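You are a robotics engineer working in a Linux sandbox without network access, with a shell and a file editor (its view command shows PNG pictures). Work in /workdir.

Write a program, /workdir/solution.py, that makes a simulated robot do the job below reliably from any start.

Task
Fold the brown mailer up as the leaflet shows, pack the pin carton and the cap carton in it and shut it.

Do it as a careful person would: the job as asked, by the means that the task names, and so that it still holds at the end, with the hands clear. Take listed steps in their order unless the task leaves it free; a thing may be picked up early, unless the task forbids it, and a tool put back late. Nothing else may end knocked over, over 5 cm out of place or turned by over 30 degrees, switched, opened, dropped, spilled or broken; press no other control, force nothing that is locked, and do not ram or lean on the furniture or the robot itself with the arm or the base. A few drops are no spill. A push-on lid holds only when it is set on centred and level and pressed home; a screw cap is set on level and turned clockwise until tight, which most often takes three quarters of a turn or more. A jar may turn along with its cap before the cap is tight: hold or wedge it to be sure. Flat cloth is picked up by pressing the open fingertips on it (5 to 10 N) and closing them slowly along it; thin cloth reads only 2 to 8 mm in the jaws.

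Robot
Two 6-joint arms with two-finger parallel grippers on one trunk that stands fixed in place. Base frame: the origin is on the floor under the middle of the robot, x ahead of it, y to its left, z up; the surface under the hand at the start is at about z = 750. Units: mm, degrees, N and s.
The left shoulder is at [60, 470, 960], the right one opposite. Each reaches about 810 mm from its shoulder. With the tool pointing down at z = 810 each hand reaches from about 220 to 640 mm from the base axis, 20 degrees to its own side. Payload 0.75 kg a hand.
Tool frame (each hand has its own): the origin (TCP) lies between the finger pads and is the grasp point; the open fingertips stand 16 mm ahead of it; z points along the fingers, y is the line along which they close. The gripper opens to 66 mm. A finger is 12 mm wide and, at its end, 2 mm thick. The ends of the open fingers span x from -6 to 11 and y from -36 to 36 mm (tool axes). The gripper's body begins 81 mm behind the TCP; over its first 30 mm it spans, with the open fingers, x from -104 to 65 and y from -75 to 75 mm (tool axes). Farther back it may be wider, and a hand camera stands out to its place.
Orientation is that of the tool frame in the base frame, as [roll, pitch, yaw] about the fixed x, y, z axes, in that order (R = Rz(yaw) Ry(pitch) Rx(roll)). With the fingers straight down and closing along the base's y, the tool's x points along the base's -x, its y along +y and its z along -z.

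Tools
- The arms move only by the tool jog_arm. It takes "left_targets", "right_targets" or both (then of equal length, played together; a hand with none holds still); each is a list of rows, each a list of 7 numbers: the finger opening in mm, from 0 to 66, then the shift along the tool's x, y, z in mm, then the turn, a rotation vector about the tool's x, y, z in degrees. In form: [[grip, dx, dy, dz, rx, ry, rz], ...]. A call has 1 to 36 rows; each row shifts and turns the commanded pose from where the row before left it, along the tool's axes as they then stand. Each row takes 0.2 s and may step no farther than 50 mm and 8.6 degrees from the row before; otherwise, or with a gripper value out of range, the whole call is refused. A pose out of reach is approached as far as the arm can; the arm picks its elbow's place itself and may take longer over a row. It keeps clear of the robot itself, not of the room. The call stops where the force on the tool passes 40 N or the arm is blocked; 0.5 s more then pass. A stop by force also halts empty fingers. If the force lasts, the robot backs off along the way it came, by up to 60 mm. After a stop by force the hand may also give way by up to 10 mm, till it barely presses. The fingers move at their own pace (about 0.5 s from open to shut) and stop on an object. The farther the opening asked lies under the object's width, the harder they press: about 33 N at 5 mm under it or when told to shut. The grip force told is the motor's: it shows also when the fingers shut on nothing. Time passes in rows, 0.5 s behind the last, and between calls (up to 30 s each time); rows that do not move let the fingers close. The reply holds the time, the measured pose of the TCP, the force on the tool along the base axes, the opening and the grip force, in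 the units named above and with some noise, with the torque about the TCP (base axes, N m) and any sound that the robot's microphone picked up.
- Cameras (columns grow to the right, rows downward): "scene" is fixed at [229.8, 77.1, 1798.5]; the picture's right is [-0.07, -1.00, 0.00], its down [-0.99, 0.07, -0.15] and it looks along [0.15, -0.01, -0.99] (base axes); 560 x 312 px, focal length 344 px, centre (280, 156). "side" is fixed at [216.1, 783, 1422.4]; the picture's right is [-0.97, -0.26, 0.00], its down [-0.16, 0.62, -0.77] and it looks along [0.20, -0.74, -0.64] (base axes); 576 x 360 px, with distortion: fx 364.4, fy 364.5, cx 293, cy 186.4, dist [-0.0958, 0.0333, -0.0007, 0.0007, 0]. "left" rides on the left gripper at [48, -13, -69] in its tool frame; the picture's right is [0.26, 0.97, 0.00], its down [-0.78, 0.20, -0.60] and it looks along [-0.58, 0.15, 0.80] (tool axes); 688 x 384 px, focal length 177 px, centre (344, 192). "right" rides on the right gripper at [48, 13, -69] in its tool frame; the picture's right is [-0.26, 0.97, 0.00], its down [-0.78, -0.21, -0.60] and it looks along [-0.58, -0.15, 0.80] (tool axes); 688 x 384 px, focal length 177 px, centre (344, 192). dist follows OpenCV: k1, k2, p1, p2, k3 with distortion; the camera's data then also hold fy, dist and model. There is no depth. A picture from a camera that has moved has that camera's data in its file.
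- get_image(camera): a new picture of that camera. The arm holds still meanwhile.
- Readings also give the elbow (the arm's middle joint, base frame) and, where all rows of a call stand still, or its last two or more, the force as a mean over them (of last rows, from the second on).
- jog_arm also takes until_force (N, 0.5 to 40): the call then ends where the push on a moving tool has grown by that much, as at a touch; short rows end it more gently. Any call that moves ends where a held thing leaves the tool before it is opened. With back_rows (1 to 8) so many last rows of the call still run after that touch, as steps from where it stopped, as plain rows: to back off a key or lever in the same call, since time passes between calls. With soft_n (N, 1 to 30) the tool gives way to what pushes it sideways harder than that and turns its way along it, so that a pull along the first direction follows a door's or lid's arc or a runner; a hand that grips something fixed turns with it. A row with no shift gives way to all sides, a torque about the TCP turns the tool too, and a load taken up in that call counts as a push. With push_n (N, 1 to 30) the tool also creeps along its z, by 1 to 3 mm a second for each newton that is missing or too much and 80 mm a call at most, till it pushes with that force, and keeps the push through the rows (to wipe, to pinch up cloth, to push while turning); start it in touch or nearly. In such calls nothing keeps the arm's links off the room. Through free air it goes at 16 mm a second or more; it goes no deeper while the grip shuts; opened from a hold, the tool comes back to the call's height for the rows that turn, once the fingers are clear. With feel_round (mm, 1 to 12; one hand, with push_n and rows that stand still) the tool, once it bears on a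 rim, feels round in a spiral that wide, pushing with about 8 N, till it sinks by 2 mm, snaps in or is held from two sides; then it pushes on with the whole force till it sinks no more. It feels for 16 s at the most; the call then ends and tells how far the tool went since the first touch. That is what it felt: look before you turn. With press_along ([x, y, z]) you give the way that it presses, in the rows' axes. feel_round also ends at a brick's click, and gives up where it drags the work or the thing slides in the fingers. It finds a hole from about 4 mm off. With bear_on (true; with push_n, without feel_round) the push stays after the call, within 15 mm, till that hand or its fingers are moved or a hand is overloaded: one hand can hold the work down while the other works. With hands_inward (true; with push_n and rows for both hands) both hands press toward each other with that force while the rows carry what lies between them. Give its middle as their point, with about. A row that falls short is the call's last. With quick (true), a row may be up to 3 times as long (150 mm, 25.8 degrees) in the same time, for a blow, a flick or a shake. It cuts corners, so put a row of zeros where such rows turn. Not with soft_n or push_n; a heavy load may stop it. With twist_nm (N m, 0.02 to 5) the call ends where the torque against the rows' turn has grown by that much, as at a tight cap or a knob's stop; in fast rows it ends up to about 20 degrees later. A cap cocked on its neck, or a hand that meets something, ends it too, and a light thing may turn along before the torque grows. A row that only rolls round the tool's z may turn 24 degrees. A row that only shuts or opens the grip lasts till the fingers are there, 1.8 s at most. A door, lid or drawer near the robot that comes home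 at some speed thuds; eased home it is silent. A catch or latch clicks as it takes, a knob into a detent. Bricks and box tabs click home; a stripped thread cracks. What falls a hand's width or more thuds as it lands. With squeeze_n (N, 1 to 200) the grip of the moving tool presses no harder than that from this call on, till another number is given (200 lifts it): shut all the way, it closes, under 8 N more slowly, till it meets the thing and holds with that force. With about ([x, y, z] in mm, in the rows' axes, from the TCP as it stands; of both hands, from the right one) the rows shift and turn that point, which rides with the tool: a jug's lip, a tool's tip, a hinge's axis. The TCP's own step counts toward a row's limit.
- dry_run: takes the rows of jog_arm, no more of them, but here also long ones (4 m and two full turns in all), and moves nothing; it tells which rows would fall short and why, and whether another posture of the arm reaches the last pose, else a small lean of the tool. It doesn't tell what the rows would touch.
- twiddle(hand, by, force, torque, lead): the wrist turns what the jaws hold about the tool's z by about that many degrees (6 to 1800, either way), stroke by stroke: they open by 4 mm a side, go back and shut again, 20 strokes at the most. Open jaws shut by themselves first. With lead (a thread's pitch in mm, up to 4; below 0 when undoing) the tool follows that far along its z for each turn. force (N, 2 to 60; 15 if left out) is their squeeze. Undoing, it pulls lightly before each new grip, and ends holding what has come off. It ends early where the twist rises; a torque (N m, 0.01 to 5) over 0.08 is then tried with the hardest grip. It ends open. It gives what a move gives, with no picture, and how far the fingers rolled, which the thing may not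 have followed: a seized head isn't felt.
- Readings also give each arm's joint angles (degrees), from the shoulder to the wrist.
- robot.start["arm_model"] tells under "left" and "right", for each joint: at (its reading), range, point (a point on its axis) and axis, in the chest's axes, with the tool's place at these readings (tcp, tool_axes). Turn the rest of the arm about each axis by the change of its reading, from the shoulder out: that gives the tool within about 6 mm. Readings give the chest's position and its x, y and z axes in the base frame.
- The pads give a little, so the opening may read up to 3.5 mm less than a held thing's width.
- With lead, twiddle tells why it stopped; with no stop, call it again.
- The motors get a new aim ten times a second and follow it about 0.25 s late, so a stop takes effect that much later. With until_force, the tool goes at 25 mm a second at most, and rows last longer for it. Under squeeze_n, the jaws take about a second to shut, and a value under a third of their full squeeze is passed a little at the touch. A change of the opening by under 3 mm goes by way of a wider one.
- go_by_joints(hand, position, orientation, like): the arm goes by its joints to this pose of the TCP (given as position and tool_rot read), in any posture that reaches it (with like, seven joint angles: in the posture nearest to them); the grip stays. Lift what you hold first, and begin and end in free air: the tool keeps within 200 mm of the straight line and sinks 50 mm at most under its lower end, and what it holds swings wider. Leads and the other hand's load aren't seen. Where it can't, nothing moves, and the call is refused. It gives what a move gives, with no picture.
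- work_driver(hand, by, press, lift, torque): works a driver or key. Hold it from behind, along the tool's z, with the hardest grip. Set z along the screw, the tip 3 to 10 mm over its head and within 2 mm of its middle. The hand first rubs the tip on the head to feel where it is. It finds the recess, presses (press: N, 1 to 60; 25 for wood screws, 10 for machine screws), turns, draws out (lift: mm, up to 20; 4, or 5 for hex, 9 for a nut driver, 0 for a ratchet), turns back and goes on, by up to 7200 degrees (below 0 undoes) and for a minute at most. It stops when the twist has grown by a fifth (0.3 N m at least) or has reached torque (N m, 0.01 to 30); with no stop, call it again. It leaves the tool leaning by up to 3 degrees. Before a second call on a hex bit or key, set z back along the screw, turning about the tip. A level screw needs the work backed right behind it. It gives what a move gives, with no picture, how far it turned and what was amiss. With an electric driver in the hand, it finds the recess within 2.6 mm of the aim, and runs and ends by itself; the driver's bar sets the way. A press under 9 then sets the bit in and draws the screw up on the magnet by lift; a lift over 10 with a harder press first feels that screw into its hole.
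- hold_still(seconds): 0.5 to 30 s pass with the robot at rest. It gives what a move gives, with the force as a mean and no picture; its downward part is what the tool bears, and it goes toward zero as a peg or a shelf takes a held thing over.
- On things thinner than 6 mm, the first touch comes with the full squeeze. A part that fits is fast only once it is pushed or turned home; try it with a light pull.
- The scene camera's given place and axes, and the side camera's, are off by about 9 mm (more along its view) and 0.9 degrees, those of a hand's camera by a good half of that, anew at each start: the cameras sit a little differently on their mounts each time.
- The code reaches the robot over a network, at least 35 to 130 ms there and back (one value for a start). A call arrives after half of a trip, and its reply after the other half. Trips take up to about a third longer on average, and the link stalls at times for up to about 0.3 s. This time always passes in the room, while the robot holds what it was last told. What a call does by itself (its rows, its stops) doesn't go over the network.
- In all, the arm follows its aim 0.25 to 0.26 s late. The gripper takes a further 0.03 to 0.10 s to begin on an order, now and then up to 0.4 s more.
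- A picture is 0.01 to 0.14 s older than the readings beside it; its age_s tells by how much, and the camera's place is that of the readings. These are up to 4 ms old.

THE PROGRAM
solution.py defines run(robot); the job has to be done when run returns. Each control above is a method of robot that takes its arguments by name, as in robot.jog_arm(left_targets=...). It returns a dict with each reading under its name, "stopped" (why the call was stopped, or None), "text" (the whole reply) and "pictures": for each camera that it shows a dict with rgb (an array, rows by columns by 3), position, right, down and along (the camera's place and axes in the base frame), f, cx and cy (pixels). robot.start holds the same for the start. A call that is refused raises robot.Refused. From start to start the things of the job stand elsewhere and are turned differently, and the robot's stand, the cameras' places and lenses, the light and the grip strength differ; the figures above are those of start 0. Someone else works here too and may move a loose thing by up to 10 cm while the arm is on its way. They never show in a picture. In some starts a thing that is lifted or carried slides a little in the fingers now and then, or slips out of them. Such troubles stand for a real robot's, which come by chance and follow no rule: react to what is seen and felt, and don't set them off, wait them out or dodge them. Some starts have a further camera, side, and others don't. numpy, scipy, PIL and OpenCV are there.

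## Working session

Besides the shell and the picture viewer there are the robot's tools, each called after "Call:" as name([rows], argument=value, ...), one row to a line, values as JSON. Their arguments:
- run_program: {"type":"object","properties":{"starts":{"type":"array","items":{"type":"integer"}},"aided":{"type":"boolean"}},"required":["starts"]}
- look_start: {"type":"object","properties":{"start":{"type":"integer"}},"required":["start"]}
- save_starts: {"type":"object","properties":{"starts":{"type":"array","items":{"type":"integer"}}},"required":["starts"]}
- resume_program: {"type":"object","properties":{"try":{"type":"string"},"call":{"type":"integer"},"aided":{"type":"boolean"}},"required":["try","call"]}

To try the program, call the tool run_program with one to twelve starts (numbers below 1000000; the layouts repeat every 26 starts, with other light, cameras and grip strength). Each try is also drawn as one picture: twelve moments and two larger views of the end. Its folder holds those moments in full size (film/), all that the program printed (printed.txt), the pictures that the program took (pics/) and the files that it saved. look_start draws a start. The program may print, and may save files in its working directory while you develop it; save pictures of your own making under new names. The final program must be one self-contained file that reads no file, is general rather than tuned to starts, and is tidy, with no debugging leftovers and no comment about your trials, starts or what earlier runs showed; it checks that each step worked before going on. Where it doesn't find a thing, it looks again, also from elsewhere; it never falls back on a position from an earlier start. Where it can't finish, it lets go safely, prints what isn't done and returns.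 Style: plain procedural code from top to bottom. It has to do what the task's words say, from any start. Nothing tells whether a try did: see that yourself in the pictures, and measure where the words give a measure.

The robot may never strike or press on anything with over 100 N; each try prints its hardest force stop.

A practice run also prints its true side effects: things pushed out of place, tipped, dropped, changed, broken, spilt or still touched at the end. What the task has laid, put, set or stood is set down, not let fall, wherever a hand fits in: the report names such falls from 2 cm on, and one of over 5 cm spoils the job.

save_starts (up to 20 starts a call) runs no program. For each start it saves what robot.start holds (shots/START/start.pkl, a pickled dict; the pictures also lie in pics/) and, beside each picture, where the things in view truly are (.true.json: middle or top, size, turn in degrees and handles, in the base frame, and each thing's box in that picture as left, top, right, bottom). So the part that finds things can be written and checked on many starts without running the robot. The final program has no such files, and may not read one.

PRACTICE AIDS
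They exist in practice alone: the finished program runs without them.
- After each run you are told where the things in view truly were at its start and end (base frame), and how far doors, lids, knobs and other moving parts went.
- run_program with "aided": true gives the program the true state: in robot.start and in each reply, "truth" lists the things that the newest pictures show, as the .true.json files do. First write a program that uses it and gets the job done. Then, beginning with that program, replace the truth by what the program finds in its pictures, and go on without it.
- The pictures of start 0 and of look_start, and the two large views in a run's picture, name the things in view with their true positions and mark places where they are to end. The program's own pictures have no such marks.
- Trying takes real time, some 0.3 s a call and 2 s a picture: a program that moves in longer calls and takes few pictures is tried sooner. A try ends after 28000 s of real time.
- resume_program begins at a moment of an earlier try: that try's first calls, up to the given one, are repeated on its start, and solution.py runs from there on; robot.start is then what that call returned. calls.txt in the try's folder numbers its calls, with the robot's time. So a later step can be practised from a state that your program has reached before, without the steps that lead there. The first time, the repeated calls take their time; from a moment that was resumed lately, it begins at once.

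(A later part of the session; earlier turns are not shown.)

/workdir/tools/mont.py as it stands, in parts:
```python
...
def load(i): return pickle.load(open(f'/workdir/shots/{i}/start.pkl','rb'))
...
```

View /workdir/view/sides.png

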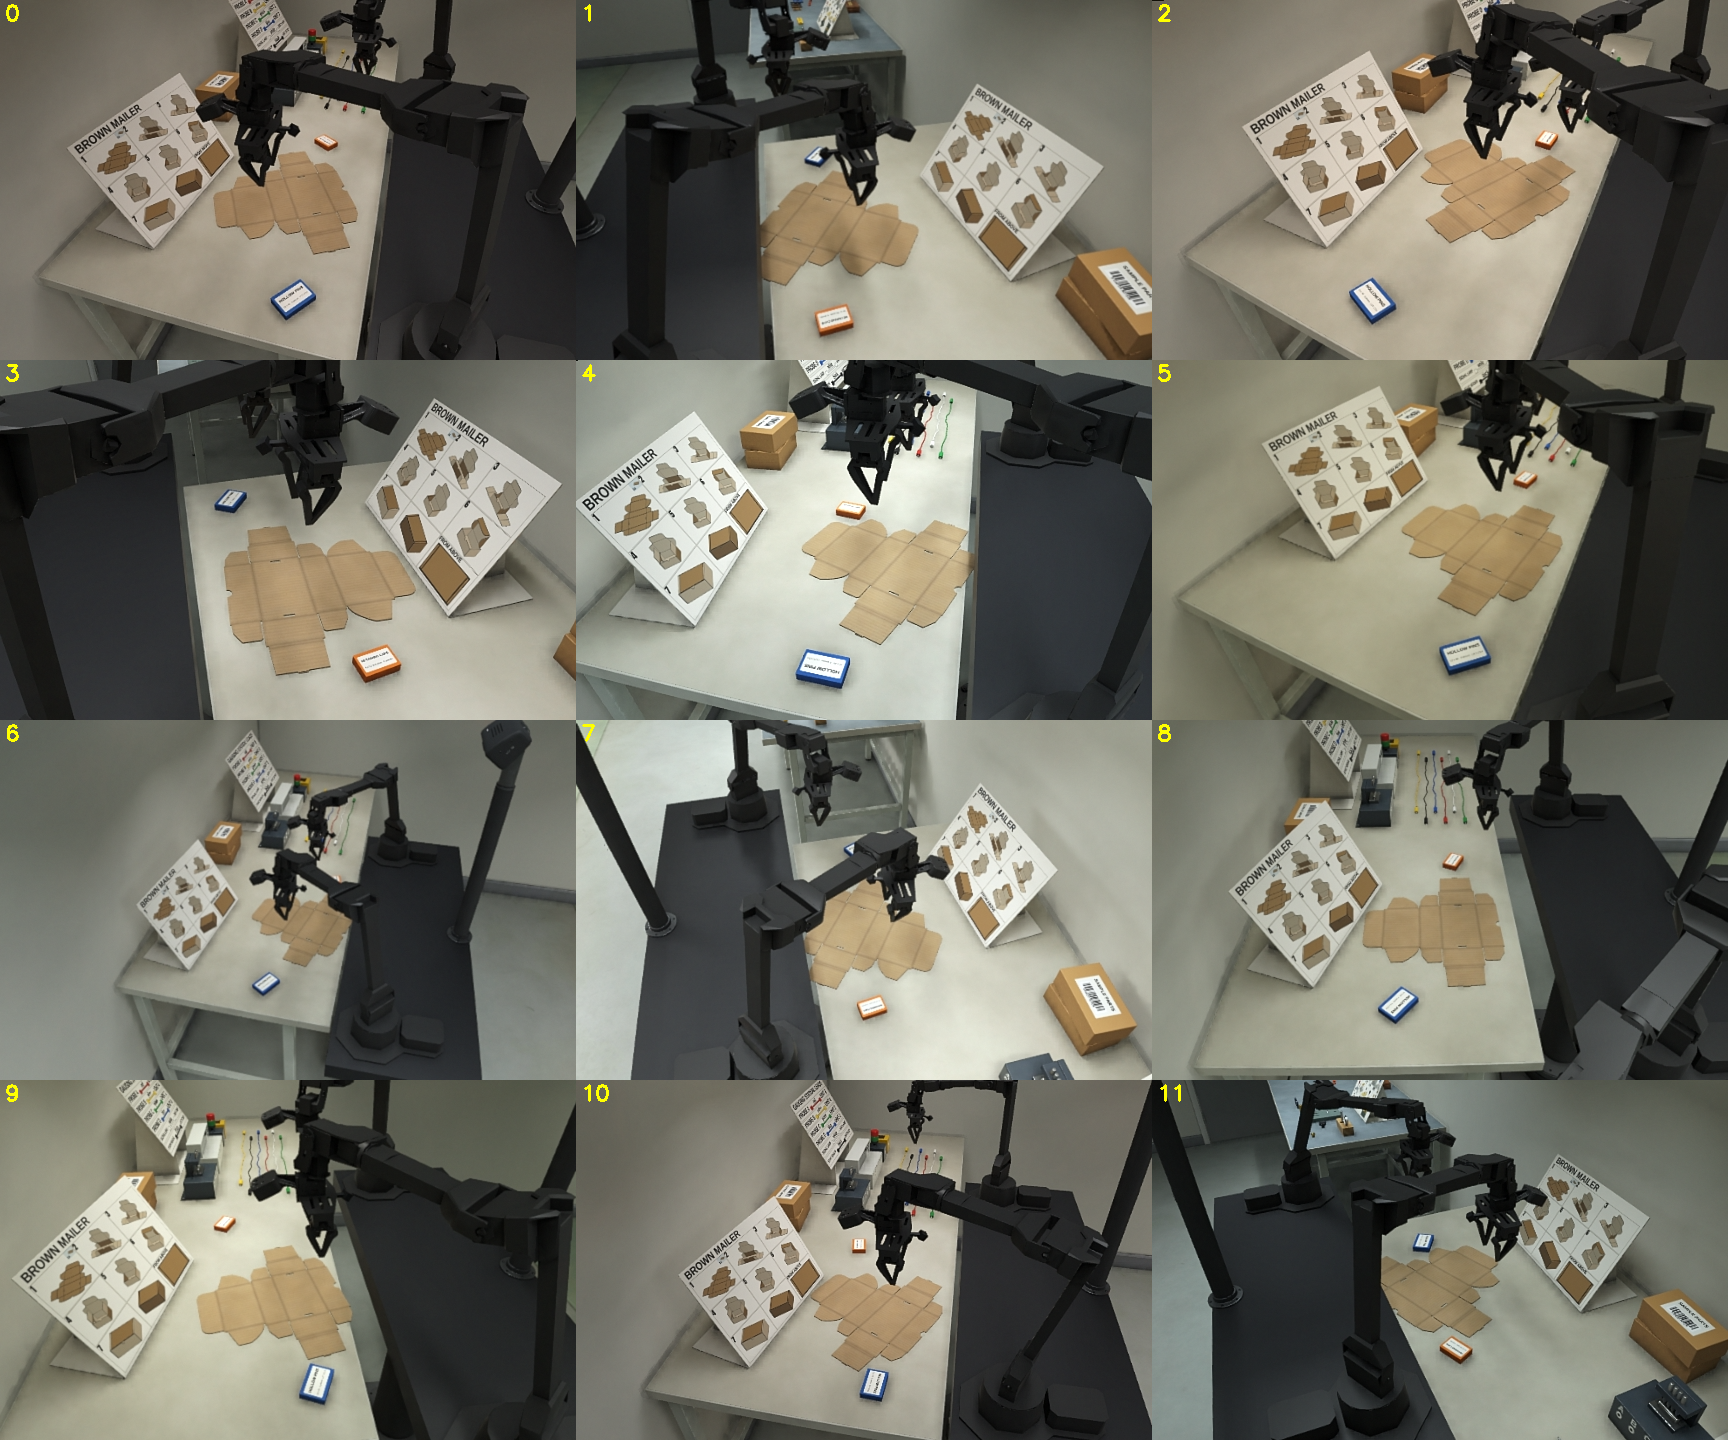

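```bash
cd /workdir; cat > tools/lib0.py <<'E'
import numpy as np, cv2, pickle, json
from scipy.spatial.transform import Rotation as Rot

def rpy(a): return Rot.from_euler('xyz', a, degrees=True).as_matrix()
def rv(v): return Rot.from_rotvec(np.array(v,float), degrees=True).as_matrix()
DOWN = np.diag([-1.0, 1.0, -1.0])
S = {}
def setup(robot):
    S['robot']=robot; S['r']=robot.start
    S['cmd']={h:(np.array(robot.start[h+'_position']), rpy(robot.start[h+'_tool_rot'])) for h in ('left','right')}
    S['grip']={h:min(66,robot.start[h+'_grip_width']) for h in ('left','right')}
def pose(h,r=None):
    r=r or S['r']
    return np.array(r[h+'_position']), rpy(r[h+'_tool_rot'])
def rows_to(p0,R0,p1,R1,grip,step=40,turn=8,n=None):
    w=Rot.from_matrix(R0.T@R1).as_rotvec(degrees=True)
    n=n or max(1,int(np.ceil(max(np.linalg.norm(p1-p0)/step,np.linalg.norm(w)/turn))))
    rows=[];R=R0
    for i in range(n):
        rows.append([grip]+list(R.T@(p1-p0)/n)+list(w/n)); R=R@rv(w/n)
    return [[float(x) for x in r] for r in rows]
def go(h,p,R=None,grip=None,step=40,turn=8,**kw):
    p0,R0=S['cmd'][h]; R=R0 if R is None else R; p=np.array(p,float)
    if grip is not None: S['grip'][h]=grip
    rows=rows_to(p0,R0,p,R,S['grip'][h],step,turn)
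    for i in range(0,len(rows),36):
        r=S['robot'].jog_arm(**{h+'_targets':rows[i:i+36]},**kw); S['r']=r
        if r['stopped']: print('STOP',r['stopped']); break
    S['cmd'][h]=(p,R)
    q,Q=pose(h)
    print(h,'t',r['t'],'cmd',p.round(1),'err',(q-p).round(1),'rot',Rot.from_matrix(Q@R.T).as_rotvec(degrees=True).round(1),'F',r[h+'_ft_force'],'g',r[h+'_grip_width'])
    return r
def snap(c,name):
    r=S['robot'].get_image(camera=c); pickle.dump(r,open(name+'.pkl','wb'))
    return r
E
cat tools/lib0.py - > solution.py <<'E'
def run(robot):
    setup(robot)
    print(json.dumps(robot.start.get('truth'),default=str)[:300])
    r=go('right',[300,-400,1000],DOWN)
    print(r.keys()); print(r['text'])
    r=snap('scene','s0')
    print(r.keys()); print(r['text'])
    go('left',[300,400,1000],DOWN)
    snap('scene','s1'); snap('side','s2')
    # leaflet
    go('left',[560,150,1060],rv([0,-35,0])@DOWN)
    snap('left','l0')
    go('left',[600,150,1010],rv([0,-50,0])@DOWN)
    snap('left','l1')
    go('left',[480,100,900],rv([0,-15,0])@DOWN)
    snap('left','l2')
    go('left',[400,50,880],DOWN)
    snap('left','l3')
    go('left',[400,400,880],DOWN)
    go('right',[400,0,880],DOWN)
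    snap('right','r0')
    snap('scene','s3'); snap('side','s4')
    print(json.dumps(S['r'].get('truth'),default=str))
E
```

```text
(no output)
```

Call:
run_program(starts=[0], aided=true)

```text
start 0: the program ran to its end; ended at 16 s after 18 calls; force stops 0; side effects: none; picture: runs/003_start0/film.png
truly, at the start (base frame, mm): brown mailer middle [386.0, 25.0, 751.0], turned -61.0 degrees; pin carton middle [337.0, 367.0, 758.0], turned -127.0 degrees; brown mailer inside top [390.0, 27.0, 753.0], turned -61.0 degrees; cap carton middle [389.0, -240.0, 759.0], turned -34.0 degrees; brown mailer left lid wing middle [480.0, 189.0, 751.0], turned to 0.0 degrees (shut 90.0, open 0.0); brown mailer left back ear middle [404.0, 158.0, 751.0], turned to 0.0 degrees (shut 90.0, open 0.0); brown mailer left inner wall middle [298.0, 185.0, 751.0], turned to -0.0 degrees (shut 90.0, open 0.0); brown mailer left wall top middle [314.0, 157.0, 751.0], turned to -0.0 degrees (shut 90.0, open 0.0); brown mailer left outer wall middle [329.0, 129.0, 751.0], turned to -0.0 degrees (shut 90.0, open 0.0); brown mailer lid middle [527.0, 102.0, 751.0], turned to -0.0 degrees (shut 90.0, open 0.0); brown mailer front wall middle [315.0, -14.0, 751.0], turned to 0.0 degrees (shut 90.0, open 0.0); brown mailer back wall middle [457.0, 64.0, 751.0], turned to -0.0 degrees (shut 90.0, open 0.0); brown mailer right front ear middle [368.0, -107.0, 751.0], turned to -0.0 degrees (shut 90.0, open 0.0); brown mailer tuck flap middle [593.0, 139.0, 751.0], turned to -0.0 degrees (shut 90.0, open 0.0); brown mailer left front ear middle [265.0, 81.0, 751.0], turned to -0.0 degrees (shut 90.0, open 0.0); brown mailer right outer wall middle [443.0, -78.0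, 751.0], turned to -0.0 degrees (shut 90.0, open 0.0)
truly, at the end (base frame, mm): brown mailer middle [386.0, 25.0, 751.0], turned -61.0 degrees; pin carton middle [337.0, 367.0, 758.0], turned -127.0 degrees; brown mailer inside top [390.0, 27.0, 753.0], turned -61.0 degrees; cap carton middle [389.0, -240.0, 759.0], turned -34.0 degrees; brown mailer back wall middle [457.0, 64.0, 751.0], turned to -0.0 degrees (shut 90.0, open 0.0); brown mailer front wall middle [315.0, -14.0, 751.0], turned to 0.0 degrees (shut 90.0, open 0.0); brown mailer right outer wall middle [443.0, -78.0, 751.0], turned to -0.0 degrees (shut 90.0, open 0.0); brown mailer right back ear middle [508.0, -31.0, 751.0], turned to 0.0 degrees (shut 90.0, open 0.0); brown mailer right front ear middle [368.0, -107.0, 751.0], turned to -0.0 degrees (shut 90.0, open 0.0); brown mailer right wall top middle [459.0, -107.0, 751.0], turned to -0.0 degrees (shut 90.0, open 0.0); brown mailer left outer wall middle [329.0, 129.0, 751.0], turned to -0.0 degrees (shut 90.0, open 0.0); brown mailer right inner wall middle [474.0, -135.0, 751.0], turned to -0.0 degrees (shut 90.0, open 0.0); brown mailer left back ear middle [404.0, 158.0, 751.0], turned to 0.0 degrees (shut 90.0, open 0.0); brown mailer left front ear middle [265.0, 81.0, 751.0], turned to -0.0 degrees (shut 90.0, open 0.0); brown mailer lid middle [527.0, 102.0, 751.0], turned to -0.0 degrees (shut 90.0, open 0.0); brown mailer right lid wing middle [574.0, 16.0, 751.0], turned to 0.0 degrees (shut 90.0, open 0.0)
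truly, parts that move: brown mailer left lid wing turns from 90 (shut) to 0 (open) degrees: 0 at the start, 0 to 0 on the way, 0 at the end; brown mailer left back ear turns from 90 (shut) to 0 (open) degrees: 0 at the start, 0 to 0 on the way, 0 at the end; brown mailer left inner wall turns from 90 (shut) to 0 (open) degrees: -0 at the start, -0 to -0 on the way, -0 at the end; brown mailer left wall top turns from 90 (shut) to 0 (open) degrees: -0 at the start, -0 to -0 on the way, -0 at the end; brown mailer left outer wall turns from 90 (shut) to 0 (open) degrees: -0 at the start, -0 to -0 on the way, -0 at the end; brown mailer lid turns from 90 (shut) to 0 (open) degrees: -0 at the start, -0 to -0 on the way, -0 at the end; brown mailer front wall turns from 90 (shut) to 0 (open) degrees: 0 at the start, 0 to 0 on the way, 0 at the end; brown mailer back wall turns from 90 (shut) to 0 (open) degrees: -0 at the start, -0 to -0 on the way, -0 at the end
.0, 768.0]}, {"name": "brown mailer back wall", "centre": [457.0, 64.0, 751.0], "moves": "turns", "axis": [0.48, -0.88, 0.0], "pivot": [431.0, 50.0, 751.0], "now": -0.0, "shut_open": [90.0, 0.0]}, {"name": "brown mailer front wall", "centre": [315.0, -14.0, 751.0], "moves": "turns", "axis": [-0.48, 0.88, 0.0], "pivot": [341.0, 0.0, 751.0], "now": 0.0, "shut_open": [90.0, 0.0]}, {"name": "brown mailer right outer wall", "centre": [443.0, -78.0, 751.0], "moves": "turns", "axis": [-0.88, -0.48, 0.0], "pivot": [429.0, -52.0, 751.0], "now": -0.0, "shut_open": [90.0, 0.0]}, {"name": "brown mailer right back ear", "centre": [508.0, -31.0, 751.0], "handles": [[512.0, -47.0, 751.0]], "moves": "turns", "axis": [-0.88, -0.48, 0.0], "pivot": [499.0, -10.0, 751.0], "now": 0.0, "shut_open": [90.0, 0.0]}, {"name": "brown mailer right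 front ear", "centre": [368.0, -107.0, 751.0], "handles": [[380.0, -120.0, 751.0]], "moves": "turns", "axis": [-0.88, -0.48, 0.0], "pivot": [355.0, -89.0, 751.0], "now": -0.0, "shut_open": [90.0, 0.0]}, {"name": "brown mailer right wall top", "centre": [459.0, -107.0, 751.0], "moves": "turns", "axis": [-0.88, -0.48, 0.0], "pivot": [457.0, -104.0, 751.0], "now": -0.0, "shut_open": [90.0, 0.0]}, {"name": "brown mailer left outer wall", "centre": [329.0, 129.0, 751.0], "moves": "turns", "axis": [0.88, 0.48, 0.0], "pivot": [344.0, 102.0, 751.0], "now": -0.0, "shut_open": [90.0, 0.0]}, {"name": "brown mailer right inner wall", "centre": [474.0, -135.0, 751.0], "handles": [[485.0, -154.0, 751.0]], "moves": "turns", "axis": [-0.88, -0.48, 0.0], "pivot": [460.0, -110.0, 751.0], "now": -0.0, "shut_open": [90.0, 0.0]}, {"name": "brown mailer left back ear", "centre": [404.0, 158.0, 751.0], "handles": [[393.0, 171.0, 751.0]], "moves": "turns", "axis": [0.88, 0.48, 0.0], "pivot": [417.0, 139.0, 751.0], "now": 0.0, "shut_open": [90.0, 0.0]}, {"name": "brown mailer left front ear", "centre": [265.0, 81.0, 751.0], "handles": [[260.0, 98.0, 751.0]], "moves": "turns", "axis": [0.88, 0.48, 0.0], "pivot": [274.0, 60.0, 751.0], "now": -0.0, "shut_open": [90.0, 0.0]}, {"name": "brown mailer lid", "centre": [527.0, 102.0, 751.0], "moves": "turns", "axis": [0.48, -0.88, 0.0], "pivot": [483.0, 78.0, 751.0], "now": -0.0, "shut_open": [90.0, 0.0]}, {"name": "brown mailer right lid wing", "centre": [574.0, 16.0, 751.0], "handles": [[593.0, 3.0, 751.0]], "moves": "turns", "axis": [-0.88, -0.48, 0.0], "pivot": [562.0, 34.0, 751.0], "now": 0.0, "shut_open": [90.0, 0.0]}]
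```

```bash
cd /workdir; ls runs/003_start0 runs/003_start0/*/; cut -c1-400 runs/003_start0/printed.txt | head -70; cat runs/003_start0/calls.txt | cut -c1-150
```

```text
runs/003_start0:
calls.txt
film
film.png
l0.pkl
l1.pkl
l2.pkl
l3.pkl
pics
printed.txt
r0.pkl
s0.pkl
s1.pkl
s2.pkl
s3.pkl
s4.pkl
solution.py

runs/003_start0/film/:
00_0s.png
01_2s.png
02_2s.png
03_4s.png
04_4s.png
05_9s.png
06_9s.png
07_16s.png
08_16s.png
09_16s.png
10_16s.png
11_16s.png

runs/003_start0/pics/:
000_left.json
000_left.png
000_right.json
000_right.png
000_scene.json
000_scene.png
000_side.json
000_side.png
002_scene.json
002_scene.png
004_scene.json
004_scene.png
005_side.json
005_side.png
007_left.json
007_left.png
009_left.json
009_left.png
012_left.json
012_left.png
014_left.json
014_left.png
018_right.json
018_right.png
019_scene.json
019_scene.png
020_side.json
020_side.png
[{"name": "brown mailer", "centre": [386.0, 25.0, 751.0], "size": [176.0, 103.0, 3.0], "yaw": -61.0, "tilt": 0, "foot_top_z": [750.0, 753.0]}, {"name": "pin carton", "centre": [337.0, 367.0, 758.0], "size": [80.0, 54.0, 17.0], "yaw": -127.0, "tilt": 0, "foot_top_z": [750.0, 767.0]}, {"name": "brown 
right t 2.4 cmd [ 300. -400. 1000.] err [ 2.   2.9 -1.8] rot [ 0.7  0.3 -0. ] F [2.4, 0.3, 0.9] g 66.0
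dict_keys(['stopped', 'text', 't', 'left_position', 'left_tool_rot', 'left_ft_force', 'left_torque', 'left_grip_width', 'left_gripper_force', 'left_joint angles', 'left_elbow', 'right_position', 'right_tool_rot', 'right_ft_force', 'right_torque', 'right_grip_width', 'right_gripper_force', 'right_joint angles', 'right_elbow', "right joints allow a turn about the tool's z of", 'chest position', 'che
t: 2.4
left_position: [416.8, 274.3, 1016.3]
left_tool_rot: [179.3, -1.2, 179.9]
left_ft_force: [-1.3, 0.9, -0.1]
left_torque: [-0.03, -0.03, 0.03]
left_grip_width: 65.9
left_gripper_force: 0.0
left_joint angles: [28.7, 10.5, 0.0, 84.9, 0.0, 86.1, 28.6]
left_elbow: [158.5, 416.0, 1243.4]
right_position: [302.0, -397.1, 998.2]
right_tool_rot: [179.3, -0.3, 180.0]
right_ft_force: [2.4, 0.3, 0.9]
right_torque: [-0.04, 0.04, -0.03]
right_grip_width: 66.0
right_gripper_force: 0.1
right_joint angles: [16.2, -18.7, 0.0, 121.3, 0.8, 77.5, 16.0]
right_elbow: [23.9, -481.5, 1261.8]
right joints allow a turn about the tool's z of: [160.0, -190.0]
chest position: [0.0, 0.0, 960.0]
chest axes: [[1.0, 0.0, 0.0], [0.0, 1.0, 0.0], [0.0, 0.0, 1.0]]
dict_keys(['stopped', 'text', 'taken', 'truth', 'pictures'])
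taken
left t 4.0 cmd [ 300.  400. 1000.] err [ 0.4 -1.4  0.1] rot [-0.2 -0.2  0.1] F [2.2, -2.4, 1.2] g 65.9
left t 6.7 cmd [ 560.  150. 1060.] err [-1.9  2.4 -3. ] rot [ 0.4  0.6 -0. ] F [-3.9, 4.2, -2.2] g 65.9
left t 7.7 cmd [ 600.  150. 1010.] err [ 0.3 -2.2  5.1] rot [-0.4  0.1  0.1] F [0.9, -0.5, 1.2] g 65.9
left t 9.3 cmd [480. 100. 900.] err [ 3.7  2.6 -0.3] rot [ 0.6 -0.2  0.6] F [-4.3, 3.2, 0.4] g 65.9
left t 10.5 cmd [400.  50. 880.] err [ 2.   3.6 -3.3] rot [ 0.8 -0.5 -0.2] F [-3.2, 4.3, -0.2] g 65.9
left t 13.0 cmd [400. 400. 880.] err [ 1.1 -4.6  0.2] rot [-0.2  0.2  0. ] F [3.7, -1.5, -1.2] g 65.9
right t 15.7 cmd [400.   0. 880.] err [ 0.   0.2 -1.5] rot [-0.2  0.4  0.3] F [-3.8, -5.7, -0.1] g 66.0
[{"name": "brown mailer", "centre": [386.0, 25.0, 751.0], "size": [176.0, 103.0, 3.0], "yaw": -61.0, "tilt": 0, "foot_top_z": [750.0, 753.0]}, {"name": "pin carton", "centre": [337.0, 367.0, 758.0], "size": [80.0, 54.0, 17.0], "yaw": -127.0, "tilt": 0, "foot_top_z": [750.0, 767.0]}, {"name": "brown mailer inside", "top": [390.0, 27.0, 753.0], "size": [132.0, 76.0], "yaw": -61.0}, {"name": "cap car
1 2.4 s jog_arm
2 2.4 s get_image
3 4.0 s jog_arm
4 4.0 s get_image
5 4.1 s get_image
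6 6.7 s jog_arm
7 6.7 s get_image
8 7.7 s jog_arm
9 7.8 s get_image
10 9.3 s jog_arm
11 9.4 s get_image
12 10.5 s jog_arm
13 10.6 s get_image
14 13.0 s jog_arm
15 15.7 s jog_arm
16 15.8 s get_image
17 15.8 s get_image
18 15.9 s get_image
```

```bash
cd /workdir; python3 - <<'E'
import cv2,numpy as np
d='runs/003_start0/pics/'
a=[cv2.imread(d+n+'.png') for n in ['007_left','009_left','012_left','018_right']]
a=[cv2.rotate(x,cv2.ROTATE_180) for x in a]
cv2.imwrite('view/a.png',np.vstack([np.hstack(a[:2]),np.hstack(a[2:])]))
E
```

```text
(no output)
```

View /workdir/view/a.png

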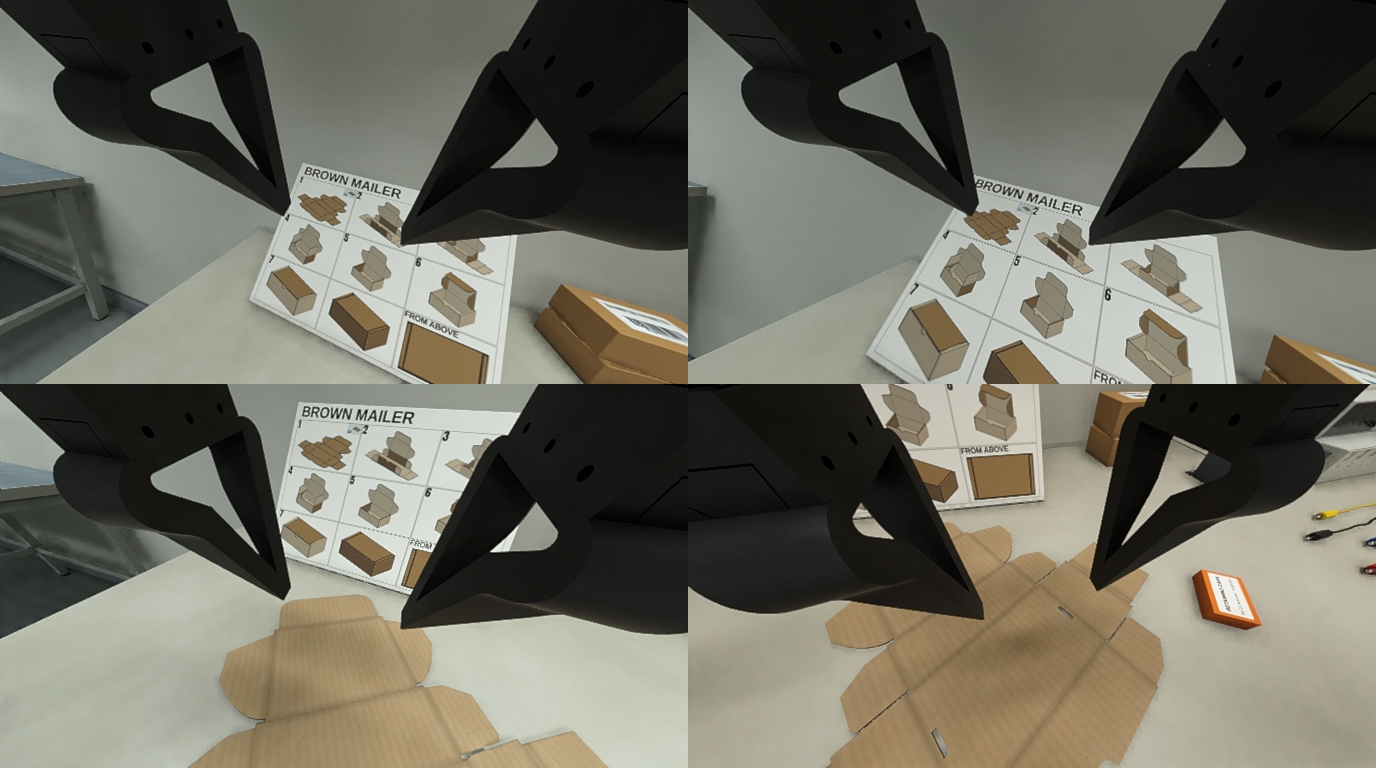

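```bash
cd /workdir; cat >> tools/lib0.py <<'E'
def ray(p,u,v):
    d=np.array(p['along'])+(u-p['cx'])/p['f']*np.array(p['right'])+(v-p['cy'])/p['f']*np.array(p['down']); return d/np.linalg.norm(d)
def proj(p,P):
    d=np.array(P,float)-np.array(p['position']); z=d@np.array(p['along'])
    x=d@np.array(p['right'])/z; y=d@np.array(p['down'])/z
    if 'dist' in p:
        k1,k2,p1,p2,k3=p['dist']; r2=x*x+y*y; k=1+k1*r2+k2*r2*r2+k3*r2**3
        x,y=x*k+2*p1*x*y+p2*(r2+2*x*x), y*k+p1*(r2+2*y*y)+2*p2*x*y
    return np.stack([p['cx']+p['f']*x,p['cy']+p.get('fy',p['f'])*y],-1)
E
python3 - <<'E'
import sys; sys.path.insert(0,'/workdir/tools')
from lib0 import *
L=lambda n:list(pickle.load(open(f'/workdir/runs/003_start0/{n}.pkl','rb'))['pictures'].values())[0]
a,b=L('l0'),L('l2')
def tri(ps):
    A=np.zeros((3,3));y=np.zeros(3)
    for p,(u,v) in ps:
        d=ray(p,687-u,383-v);M=np.eye(3)-np.outer(d,d);A+=M;y+=M@p['position']
    return np.linalg.solve(A,y)
print(tri([(a,(303,163)),(b,(298,19))]), tri([(a,(250,298)),(b,(277,172))]))
s=L('s1')
for u,v in[(189,68),(322,73)]:
    d=ray(s,u,v);print(s['position']+d*(752-s['position'][2])/d[2])
E
```

```text
[871.06379159 307.70072645 994.70546742] [733.19961037 339.33659211 708.75348991]
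[690.59668696 336.90086842 752.        ]
[644.38922591 -86.09352559 752.        ]
```

```bash
cd /workdir; cat tools/lib0.py - > solution.py <<'E'
def run(robot):
    setup(robot)
    go('right',[300,-400,1000],DOWN)
    o=np.array([690,337,752.]); ex=np.array([-46,-423,0.])/425; up=np.array([160,-17,240.]); L=np.linalg.norm(up); up/=L
    n=np.cross(ex,up)
    if n[2]<0:n=-n
    R=rv([0,0,-6])@rv([0,-45,0])@DOWN
    k=0
    for j in (0.75,0.48,0.2):
        for i in (0.17,0.5,0.83):
            c=o+ex*425*i+up*320*j
            go('left',c+n*75+up*25,R)
            snap('left',f'l{k}');k+=1
    go('left',[450,200,1000],DOWN)
    ex=rv([0,0,29])[:,0];ey=rv([0,0,29])[:,1]
    for k,(a,b) in enumerate([(0,0),(0,130),(160,0),(-40,0)]):
        go('left',np.array([386,25,850])+ex*(a+20)+ey*b,rv([0,0,29])@rv([0,15,0])@DOWN)
        snap('left',f'm{k}')
    go('left',[300,400,1000],DOWN)
    snap('scene','s')
    for t in S['r']['truth']: print(t)
E
```

```text
(no output)
```

Call:
run_program(starts=[0])

```text
start 0: the program crashed; ended at 29 s after 30 calls; force stops 0; side effects: none; picture: runs/004_start0/film.png
truly, at the start (base frame, mm): brown mailer middle [386.0, 25.0, 751.0], turned -61.0 degrees; pin carton middle [337.0, 367.0, 758.0], turned -127.0 degrees; brown mailer inside top [390.0, 27.0, 753.0], turned -61.0 degrees; cap carton middle [389.0, -240.0, 759.0], turned -34.0 degrees; brown mailer left lid wing middle [480.0, 189.0, 751.0], turned to 0.0 degrees (shut 90.0, open 0.0); brown mailer left back ear middle [404.0, 158.0, 751.0], turned to 0.0 degrees (shut 90.0, open 0.0); brown mailer left inner wall middle [298.0, 185.0, 751.0], turned to -0.0 degrees (shut 90.0, open 0.0); brown mailer left wall top middle [314.0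, 157.0, 751.0], turned to -0.0 degrees (shut 90.0, open 0.0); brown mailer left outer wall middle [329.0, 129.0, 751.0], turned to -0.0 degrees (shut 90.0, open 0.0); brown mailer lid middle [527.0, 102.0, 751.0], turned to -0.0 degrees (shut 90.0, open 0.0); brown mailer front wall middle [315.0, -14.0, 751.0], turned to 0.0 degrees (shut 90.0, open 0.0); brown mailer back wall middle [457.0, 64.0, 751.0], turned to -0.0 degrees (shut 90.0, open 0.0); brown mailer right front ear middle [368.0, -107.0, 751.0], turned to -0.0 degrees (shut 90.0, open 0.0); brown mailer tuck flap middle [593.0, 139.0, 751.0], turned to -0.0 degrees (shut 90.0, open 0.0); brown mailer left front ear middle [265.0, 81.0, 751.0], turned to -0.0 degrees (shut 90.0, open 0.0); brown mailer right outer wall middle [443.0, -78.0, 751.0], turned to -0.0 degrees (shut 90.0, open 0.0)
truly, at the end (base frame, mm): brown mailer middle [386.0, 25.0, 751.0], turned -61.0 degrees; pin carton middle [337.0, 367.0, 758.0], turned -127.0 degrees; brown mailer inside top [390.0, 27.0, 753.0], turned -61.0 degrees; cap carton middle [389.0, -240.0, 759.0], turned -34.0 degrees; green plug middle [295.0, -505.0, 757.0], turned -90.0 degrees; red plug middle [367.0, -505.0, 757.0], turned -90.0 degrees; black plug middle [439.0, -503.0, 757.0], turned -90.0 degrees; white plug middle [331.0, -583.0, 757.0], turned -90.0 degrees; blue plug middle [403.0, -585.0, 757.0], turned -90.0 degrees; yellow plug middle [475.0, -585.0, 757.0], turned -90.0 degrees; brown mailer right front ear middle [368.0, -107.0, 751.0], turned to -0.0 degrees (shut 90.0, open 0.0); brown mailer right inner wall middle [474.0, -135.0, 751.0], turned to -0.0 degrees (shut 90.0, open 0.0); brown mailer right wall top middle [459.0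, -107.0, 751.0], turned to -0.0 degrees (shut 90.0, open 0.0); brown mailer right outer wall middle [443.0, -78.0, 751.0], turned to -0.0 degrees (shut 90.0, open 0.0)
truly, parts that move: brown mailer left lid wing turns from 90 (shut) to 0 (open) degrees: 0 at the start, 0 to 0 on the way, 0 at the end; brown mailer left back ear turns from 90 (shut) to 0 (open) degrees: 0 at the start, 0 to 0 on the way, 0 at the end; brown mailer left inner wall turns from 90 (shut) to 0 (open) degrees: -0 at the start, -0 to -0 on the way, -0 at the end; brown mailer left wall top turns from 90 (shut) to 0 (open) degrees: -0 at the start, -0 to -0 on the way, -0 at the end; brown mailer left outer wall turns from 90 (shut) to 0 (open) degrees: -0 at the start, -0 to -0 on the way, -0 at the end; brown mailer lid turns from 90 (shut) to 0 (open) degrees: -0 at the start, -0 to -0 on the way, -0 at the end; brown mailer front wall turns from 90 (shut) to 0 (open) degrees: 0 at the start, 0 to 0 on the way, 0 at the end; brown mailer back wall turns from 90 (shut) to 0 (open) degrees: -0 at the start, -0 to -0 on the way, -0 at the end
right t 2.4 cmd [ 300. -400. 1000.] err [ 2.   2.9 -1.8] rot [ 0.7  0.3 -0. ] F [2.4, 0.3, 0.9] g 66.0
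left t 4.6 cmd [ 766.9  256.2 1013.9] err [-57.7   1.6  -7.6] rot [0.3 8.8 0.9] F [-2.9, -0.4, 0.0] g 65.9
left t 5.4 cmd [ 751.7  116.7 1013.9] err [-38.8 140.6  -3.2] rot [0.1 7.5 1. ] F [1.7, 0.0, 0.6] g 65.9
left t 6.2 cmd [ 736.6  -22.9 1013.9] err [-26.7 275.7  -0.8] rot [0.2 7.6 0.9] F [-2.3, 1.2, -0.5] g 65.9
left t 8.6 cmd [719.1 261.3 942.2] err [-40.5 272.8  -5.7] rot [-0.4  8.3  0.9] F [5.2, 0.5, 0.0] g 65.9
left t 10.0 cmd [703.9 121.7 942.2] err [-39.7 272.1  -9.7] rot [0.1 8.7 0.5] F [2.1, 0.3, -0.7] g 65.9
left t 11.5 cmd [688.7 -17.9 942.2] err [-38.2 272.7   3.9] rot [0.5 7.8 0.5] F [-5.1, 3.6, -0.6] g 65.9
left t 13.8 cmd [669.5 266.6 867.7] err [-48.4 271.3  14. ] rot [-0.1  6.7  0.7] F [1.2, -0.1, 1.0] g 65.9
left t 15.2 cmd [654.3 127.  867.7] err [-49.7 272.2   2.1] rot [0.  8.3 0.7] F [3.6, -0.6, -1.8] g 65.9
left t 16.6 cmd [639.1 -12.6 867.7] err [-49.3 273.4  11.3] rot [0.4 7.6 0.6] F [-2.5, 1.7, 0.7] g 65.9
left t 18.8 cmd [ 450.  200. 1000.] err [-30.9 267.9  28.3] rot [-0.2  8.2  1. ] F [-0.2, 0.3, -1.7] g 65.9
left t 20.8 cmd [403.5  34.7 850. ] err [-44.7 270.   46.3] rot [0.1 6.3 0.5] F [1.2, 0.3, 1.5] g 65.9
left t 22.3 cmd [340.5 148.4 850. ] err [-46.3 266.5  50.9] rot [-0.   6.9  1.1] F [2.3, 0.2, -0.5] g 65.9
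left t 24.1 cmd [543.4 112.3 850. ] err [-53.3 274.7  24.5] rot [-0.   7.3  1. ] F [-4.1, 0.6, -0.1] g 65.9
left t 25.9 cmd [368.5  15.3 850. ] err [-43.  269.5  43.3] rot [0.5 7.2 0.7] F [3.0, 0.2, -0.5] g 65.9
left t 28.8 cmd [ 300.  400. 1000.] err [-33.2 263.5  51.7] rot [-1.2  7.1  1. ] F [-2.2, -2.7, -1.9] g 65.9
Traceback (most recent call last):
  File "solution.py", line 65, in run
    for t in S['r']['truth']: print(t)
             ~~~~~~^^^^^^^^^
KeyError: 'truth'
```

```bash
cd /workdir; cat >> tools/lib0.py <<'E'
UP_L, FORE_L, TOOL_L = 305.9, 300.0, 199.8
def shoulder(h): return np.array([60.,470. if h=='left' else -470.,960.])
def ik(h,p,R,q5_prev=0.0):
    """joint angles (deg) q1,q2,q4,q5,q6,q7 ; None if out of reach"""
    sg=1 if h=='left' else -1
    w=np.array(p,float)-TOOL_L*R[:,2]-shoulder(h)
    az=np.arctan2(w[1],w[0]); r=np.hypot(w[0],w[1]); D=np.linalg.norm(w)
    if D>UP_L+FORE_L-0.5: return None
    a=np.arccos((UP_L**2+D*D-FORE_L**2)/(2*UP_L*D)); b=np.arccos((UP_L**2+FORE_L**2-D*D)/(2*UP_L*FORE_L))
    e1=np.arctan2(w[2],r)+a; e2=e1-(np.pi-b)
    q2=90-np.degrees(e1)-11.31; q4=-np.degrees(e2)+90-q2
    F=rv([0,0,np.degrees(az)])@rv([0,-np.degrees(e2),0])
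    M=F.T@R@np.array([[0,0,-1],[0,1,0],[1,0,0]]).T
    M=F.T@np.stack([R[:,2],R[:,1],-R[:,0]],1)*1.0
    M=F.T@np.stack([R[:,2],R[:,1],-R[:,0]],1)
    best=None
    for s in (1,-1):
        q6=s*np.degrees(np.arccos(np.clip(M[0,0],-1,1)))
        q5=np.degrees(np.arctan2(s*M[1,0],-s*M[2,0])); q7=np.degrees(np.arctan2(s*M[0,1],s*M[0,2]))
        q=np.array([np.degrees(az),q2,q4,q5,q6,q7])
        if best is None or abs(q5-q5_prev)<abs(best[3]-q5_prev): best=q
    return best
E
python3 - <<'E'
import sys; sys.path.insert(0,'/workdir/tools')
from lib0 import *
import glob
for i in (0,3,8,10):
    d=pickle.load(open(f'/workdir/shots/{i}/start.pkl','rb'))
    for h in('left','right'):
        p,R=pose(h,d); print(h,ik(h,p,R).round(1),d[h+'_joint angles'])
import mujoco; print(mujoco.__version__)
E
```

```text
left [-28.7  10.4  85.1  -0.   85.8 -28.6] [28.7, 10.5, 0.0, 84.9, 0.0, 85.9, 28.6]
right [ 60.7  17.5  63.   -0.  100.8  60.4] [60.7, 17.6, 0.0, 62.8, 0.0, 100.9, 60.3]
left [-53.3  23.4  62.3   0.   95.6 -53.1] [53.3, 23.5, 0.0, 62.1, 0.0, 95.8, 53.0]
right [41.   9.1 82.4 -0.  89.7 40.8] [41.0, 9.2, 0.0, 82.3, 0.0, 89.7, 40.8]
left [ 42.3   3.  101.   -0.   77.5  42. ] [-42.2, 3.1, 0.0, 100.9, -0.1, 77.5, -42.1]
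right [52.1 17.4 73.7  0.  90.2 51.8] [52.1, 17.5, 0.0, 73.5, 0.1, 90.3, 51.8]
left [-25.1 -11.1  98.4   0.   93.8 -24.9] [25.0, -11.0, 0.0, 98.3, 0.0, 93.8, 24.9]
right [-24.6   2.4  98.   -0.1  81.2 -24.5] [-24.6, 2.5, 0.0, 97.9, 0.0, 81.2, -24.5]
3.10.0
```

```bash
cd /workdir; cat tools/lib0.py - > solution.py <<'E'
def aim(h,c,pitch):
    d=c-shoulder(h); az=np.degrees(np.arctan2(d[1],d[0]))
    return rv([0,0,az])@rv([0,-pitch,0])@DOWN
def run(robot):
    setup(robot)
    r=robot.dry_run(right_targets=[[66,0,0,0,0,0,0]]); print({k:v for k,v in r.items() if k!='truth'})
    r=robot.dry_run(right_targets=[[66,-900,0,0,0,0,0]]); print({k:v for k,v in r.items() if k!='truth'})
    go('right',[300,-400,1000],DOWN)
    o=np.array([690,337,752.]); ex=np.array([-46,-423,0.])/425; up=np.array([160,-17,240.]); L=np.linalg.norm(up); up/=L
    n=np.cross(ex,up)
    if n[2]<0:n=-n
    k=0
    for j in (0.75,0.48,0.2):
        for i in (0.17,0.5,0.83):
            c=o+ex*425*i+up*320*j
            R=aim('left',c,75)
            p=c-R[:,2]*70+[0,0,40]
            while ik('left',p+R[:,2]*10,R) is None: p=p-R[:,2]*5
            go('left',p,R)
            snap('left',f'l{k}');k+=1
    go('left',[450,200,1000],DOWN)
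    ex=rv([0,0,29])[:,0];ey=rv([0,0,29])[:,1]
    for k,(a,b) in enumerate([(0,0),(0,130),(160,60),(-40,60)]):
        go('left',np.array([386,25,850])+ex*(a+20)+ey*b,rv([0,0,29])@rv([0,15,0])@DOWN)
        snap('left',f'm{k}')
    go('left',[300,400,1000],DOWN)
    r=snap('scene','s')
E
```

```text
(no output)
```

Call:
run_program(starts=[0], aided=true)

```text
start 0: the program ran to its end; ended at 27 s after 32 calls; force stops 0; side effects: none; picture: runs/005_start0/film.png
truly, at the start (base frame, mm): brown mailer middle [386.0, 25.0, 751.0], turned -61.0 degrees; pin carton middle [337.0, 367.0, 758.0], turned -127.0 degrees; brown mailer inside top [390.0, 27.0, 753.0], turned -61.0 degrees; cap carton middle [389.0, -240.0, 759.0], turned -34.0 degrees; brown mailer left lid wing middle [480.0, 189.0, 751.0], turned to 0.0 degrees (shut 90.0, open 0.0); brown mailer left back ear middle [404.0, 158.0, 751.0], turned to 0.0 degrees (shut 90.0, open 0.0); brown mailer left inner wall middle [298.0, 185.0, 751.0], turned to -0.0 degrees (shut 90.0, open 0.0); brown mailer left wall top middle [314.0, 157.0, 751.0], turned to -0.0 degrees (shut 90.0, open 0.0); brown mailer left outer wall middle [329.0, 129.0, 751.0], turned to -0.0 degrees (shut 90.0, open 0.0); brown mailer lid middle [527.0, 102.0, 751.0], turned to -0.0 degrees (shut 90.0, open 0.0); brown mailer front wall middle [315.0, -14.0, 751.0], turned to 0.0 degrees (shut 90.0, open 0.0); brown mailer back wall middle [457.0, 64.0, 751.0], turned to -0.0 degrees (shut 90.0, open 0.0); brown mailer right front ear middle [368.0, -107.0, 751.0], turned to -0.0 degrees (shut 90.0, open 0.0); brown mailer tuck flap middle [593.0, 139.0, 751.0], turned to -0.0 degrees (shut 90.0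, open 0.0); brown mailer left front ear middle [265.0, 81.0, 751.0], turned to -0.0 degrees (shut 90.0, open 0.0); brown mailer right outer wall middle [443.0, -78.0, 751.0], turned to -0.0 degrees (shut 90.0, open 0.0)
truly, at the end (base frame, mm): brown mailer middle [386.0, 25.0, 751.0], turned -61.0 degrees; pin carton middle [337.0, 367.0, 758.0], turned -127.0 degrees; brown mailer inside top [390.0, 27.0, 753.0], turned -61.0 degrees; cap carton middle [389.0, -240.0, 759.0], turned -34.0 degrees; green plug middle [295.0, -505.0, 757.0], turned -90.0 degrees; red plug middle [367.0, -505.0, 757.0], turned -90.0 degrees; black plug middle [439.0, -503.0, 757.0], turned -90.0 degrees; white plug middle [331.0, -583.0, 757.0], turned -90.0 degrees; blue plug middle [403.0, -585.0, 757.0], turned -90.0 degrees; yellow plug middle [475.0, -585.0, 757.0], turned -90.0 degrees; brown mailer right front ear middle [368.0, -107.0, 751.0], turned to -0.0 degrees (shut 90.0, open 0.0); brown mailer right inner wall middle [474.0, -135.0, 751.0], turned to -0.0 degrees (shut 90.0, open 0.0); brown mailer right wall top middle [459.0, -107.0, 751.0], turned to -0.0 degrees (shut 90.0, open 0.0); brown mailer left lid wing middle [480.0, 189.0, 751.0], turned to 0.0 degrees (shut 90.0, open 0.0); brown mailer right outer wall middle [443.0, -78.0, 751.0], turned to -0.0 degrees (shut 90.0, open 0.0); brown mailer tuck flap middle [593.0, 139.0, 751.0], turned to -0.0 degrees (shut 90.0, open 0.0)
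truly, parts that move: brown mailer left lid wing turns from 90 (shut) to 0 (open) degrees: 0 at the start, 0 to 0 on the way, 0 at the end; brown mailer left back ear turns from 90 (shut) to 0 (open) degrees: 0 at the start, 0 to 0 on the way, 0 at the end; brown mailer left inner wall turns from 90 (shut) to 0 (open) degrees: -0 at the start, -0 to -0 on the way, -0 at the end; brown mailer left wall top turns from 90 (shut) to 0 (open) degrees: -0 at the start, -0 to -0 on the way, -0 at the end; brown mailer left outer wall turns from 90 (shut) to 0 (open) degrees: -0 at the start, -0 to -0 on the way, -0 at the end; brown mailer lid turns from 90 (shut) to 0 (open) degrees: -0 at the start, -0 to -0 on the way, -0 at the end; brown mailer front wall turns from 90 (shut) to 0 (open) degrees: 0 at the start, 0 to 0 on the way, 0 at the end; brown mailer back wall turns from 90 (shut) to 0 (open) degrees: -0 at the start, -0 to -0 on the way, -0 at the end
{'stopped': None, 'text': 'every row is in reach', 'every row is in reach': '', 'pictures': {}}
{'stopped': None, 'text': 'right hand would fall short: row 1 (row 1: joint 5 at its end (1 is at the shoulder); short by 777.0 mm and 0.0 degrees; no clear posture reaches the last pose from here)', 'right hand would fall short': 'row 1 (row 1: joint 5 at its end (1 is at the shoulder); short by 777.0 mm and 0.0 degrees; no clear posture reaches the last pose from here)', 'pictures': {}}
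right t 2.5 cmd [ 300. -400. 1000.] err [ 2.5  2.8 -1.6] rot [ 0.7  0.4 -0.1] F [2.4, 0.3, 1.0] g 66.0
left t 5.2 cmd [ 750.1  269.8 1009.5] err [-7.3 -1.9 -3. ] rot [ 0.2  2.5 -0.1] F [-3.3, 1.1, 1.5] g 65.9
left t 6.7 cmd [ 739.1  140.9 1009.5] err [-5.5  0.7 -2.3] rot [0.7 2.3 0.2] F [-4.1, 2.8, -0.3] g 65.9
left t 8.1 cmd [ 701.1   29.2 1018.5] err [-4.  -1.8 -4.7] rot [0.6 2.3 0. ] F [-7.2, 4.6, -0.7] g 65.9
left t 9.6 cmd [702.5 275.6 937.7] err [  -3.5 -164.7   36.6] rot [  0.7   3.4 -12.1] F [6.0, -4.4, -1.4] g 65.9
left t 11.2 cmd [691.8 147.2 937.7] err [ -29.6 -154.3   50.5] rot [  0.7   2.2 -11.5] F [-7.2, 4.2, -0.4] g 65.9
left t 12.2 cmd [682.2  16.7 937.7] err [-34.  -73.8  43.4] rot [ 1.1  2.7 -6.2] F [-2.2, 1.2, 0.4] g 65.9
left t 14.1 cmd [653.2 281.8 863.3] err [  -7.5 -261.3   83.5] rot [  1.5   4.3 -19.7] F [0.8, -0.4, -1.9] g 65.9
left t 15.7 cmd [643.  154.  863.3] err [ -48.5 -249.   105. ] rot [  0.8   2.4 -19.4] F [-6.7, 4.1, 0.7] g 65.9
left t 16.9 cmd [633.9  23.7 863.3] err [ -52.1 -150.3   97.8] rot [  1.4   2.5 -12.6] F [1.5, 0.0, -0.1] g 65.9
left t 19.0 cmd [ 450.  200. 1000.] err [  55.1 -211.1   39.3] rot [-14.2 -28.8 -26.9] F [3.4, -3.6, 0.4] g 65.9
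left t 19.9 cmd [403.5  34.7 850. ] err [100.5 -44.3 193.8] rot [ -6.6 -47.8 -52.1] F [-3.0, 3.5, -0.7] g 65.9
left t 21.4 cmd [340.5 148.4 850. ] err [226.1 -44.5 168.6] rot [ -6.8 -46.8 -51.3] F [6.4, -4.4, 0.7] g 65.9
left t 22.5 cmd [514.3 164.7 850. ] err [ 67.7 -81.5 202.5] rot [ -7.  -47.4 -51.6] F [0.1, -0.8, 0.3] g 65.9
left t 24.6 cmd [339.4  67.8 850. ] err [114.   65.   57.7] rot [ -6.9 -47.4 -51.5] F [2.8, -2.3, -1.2] g 65.9
left t 27.2 cmd [ 300.  400. 1000.] err [288.6  33.7  64.9] rot [ -7.8 -47.9 -50.8] F [-4.1, -0.8, -1.6] g 65.9
```

```bash
cd /workdir; python3 - <<'E'
import sys; sys.path.insert(0,'/workdir/tools')
from lib0 import *
L=lambda n:list(pickle.load(open(f'/workdir/runs/005_start0/{n}.pkl','rb'))['pictures'].values())[0]
a=[cv2.resize(cv2.rotate(L(f'l{k}')['rgb'][:,:,::-1].copy(),cv2.ROTATE_180)[100:384,120:570],None,fx=1.25,fy=1.25,interpolation=cv2.INTER_CUBIC) for k in range(9)]
cv2.imwrite('view/a.png',np.vstack([np.hstack(a[i:i+3]) for i in(0,3,6)]))
E
```

```text
(no output)
```

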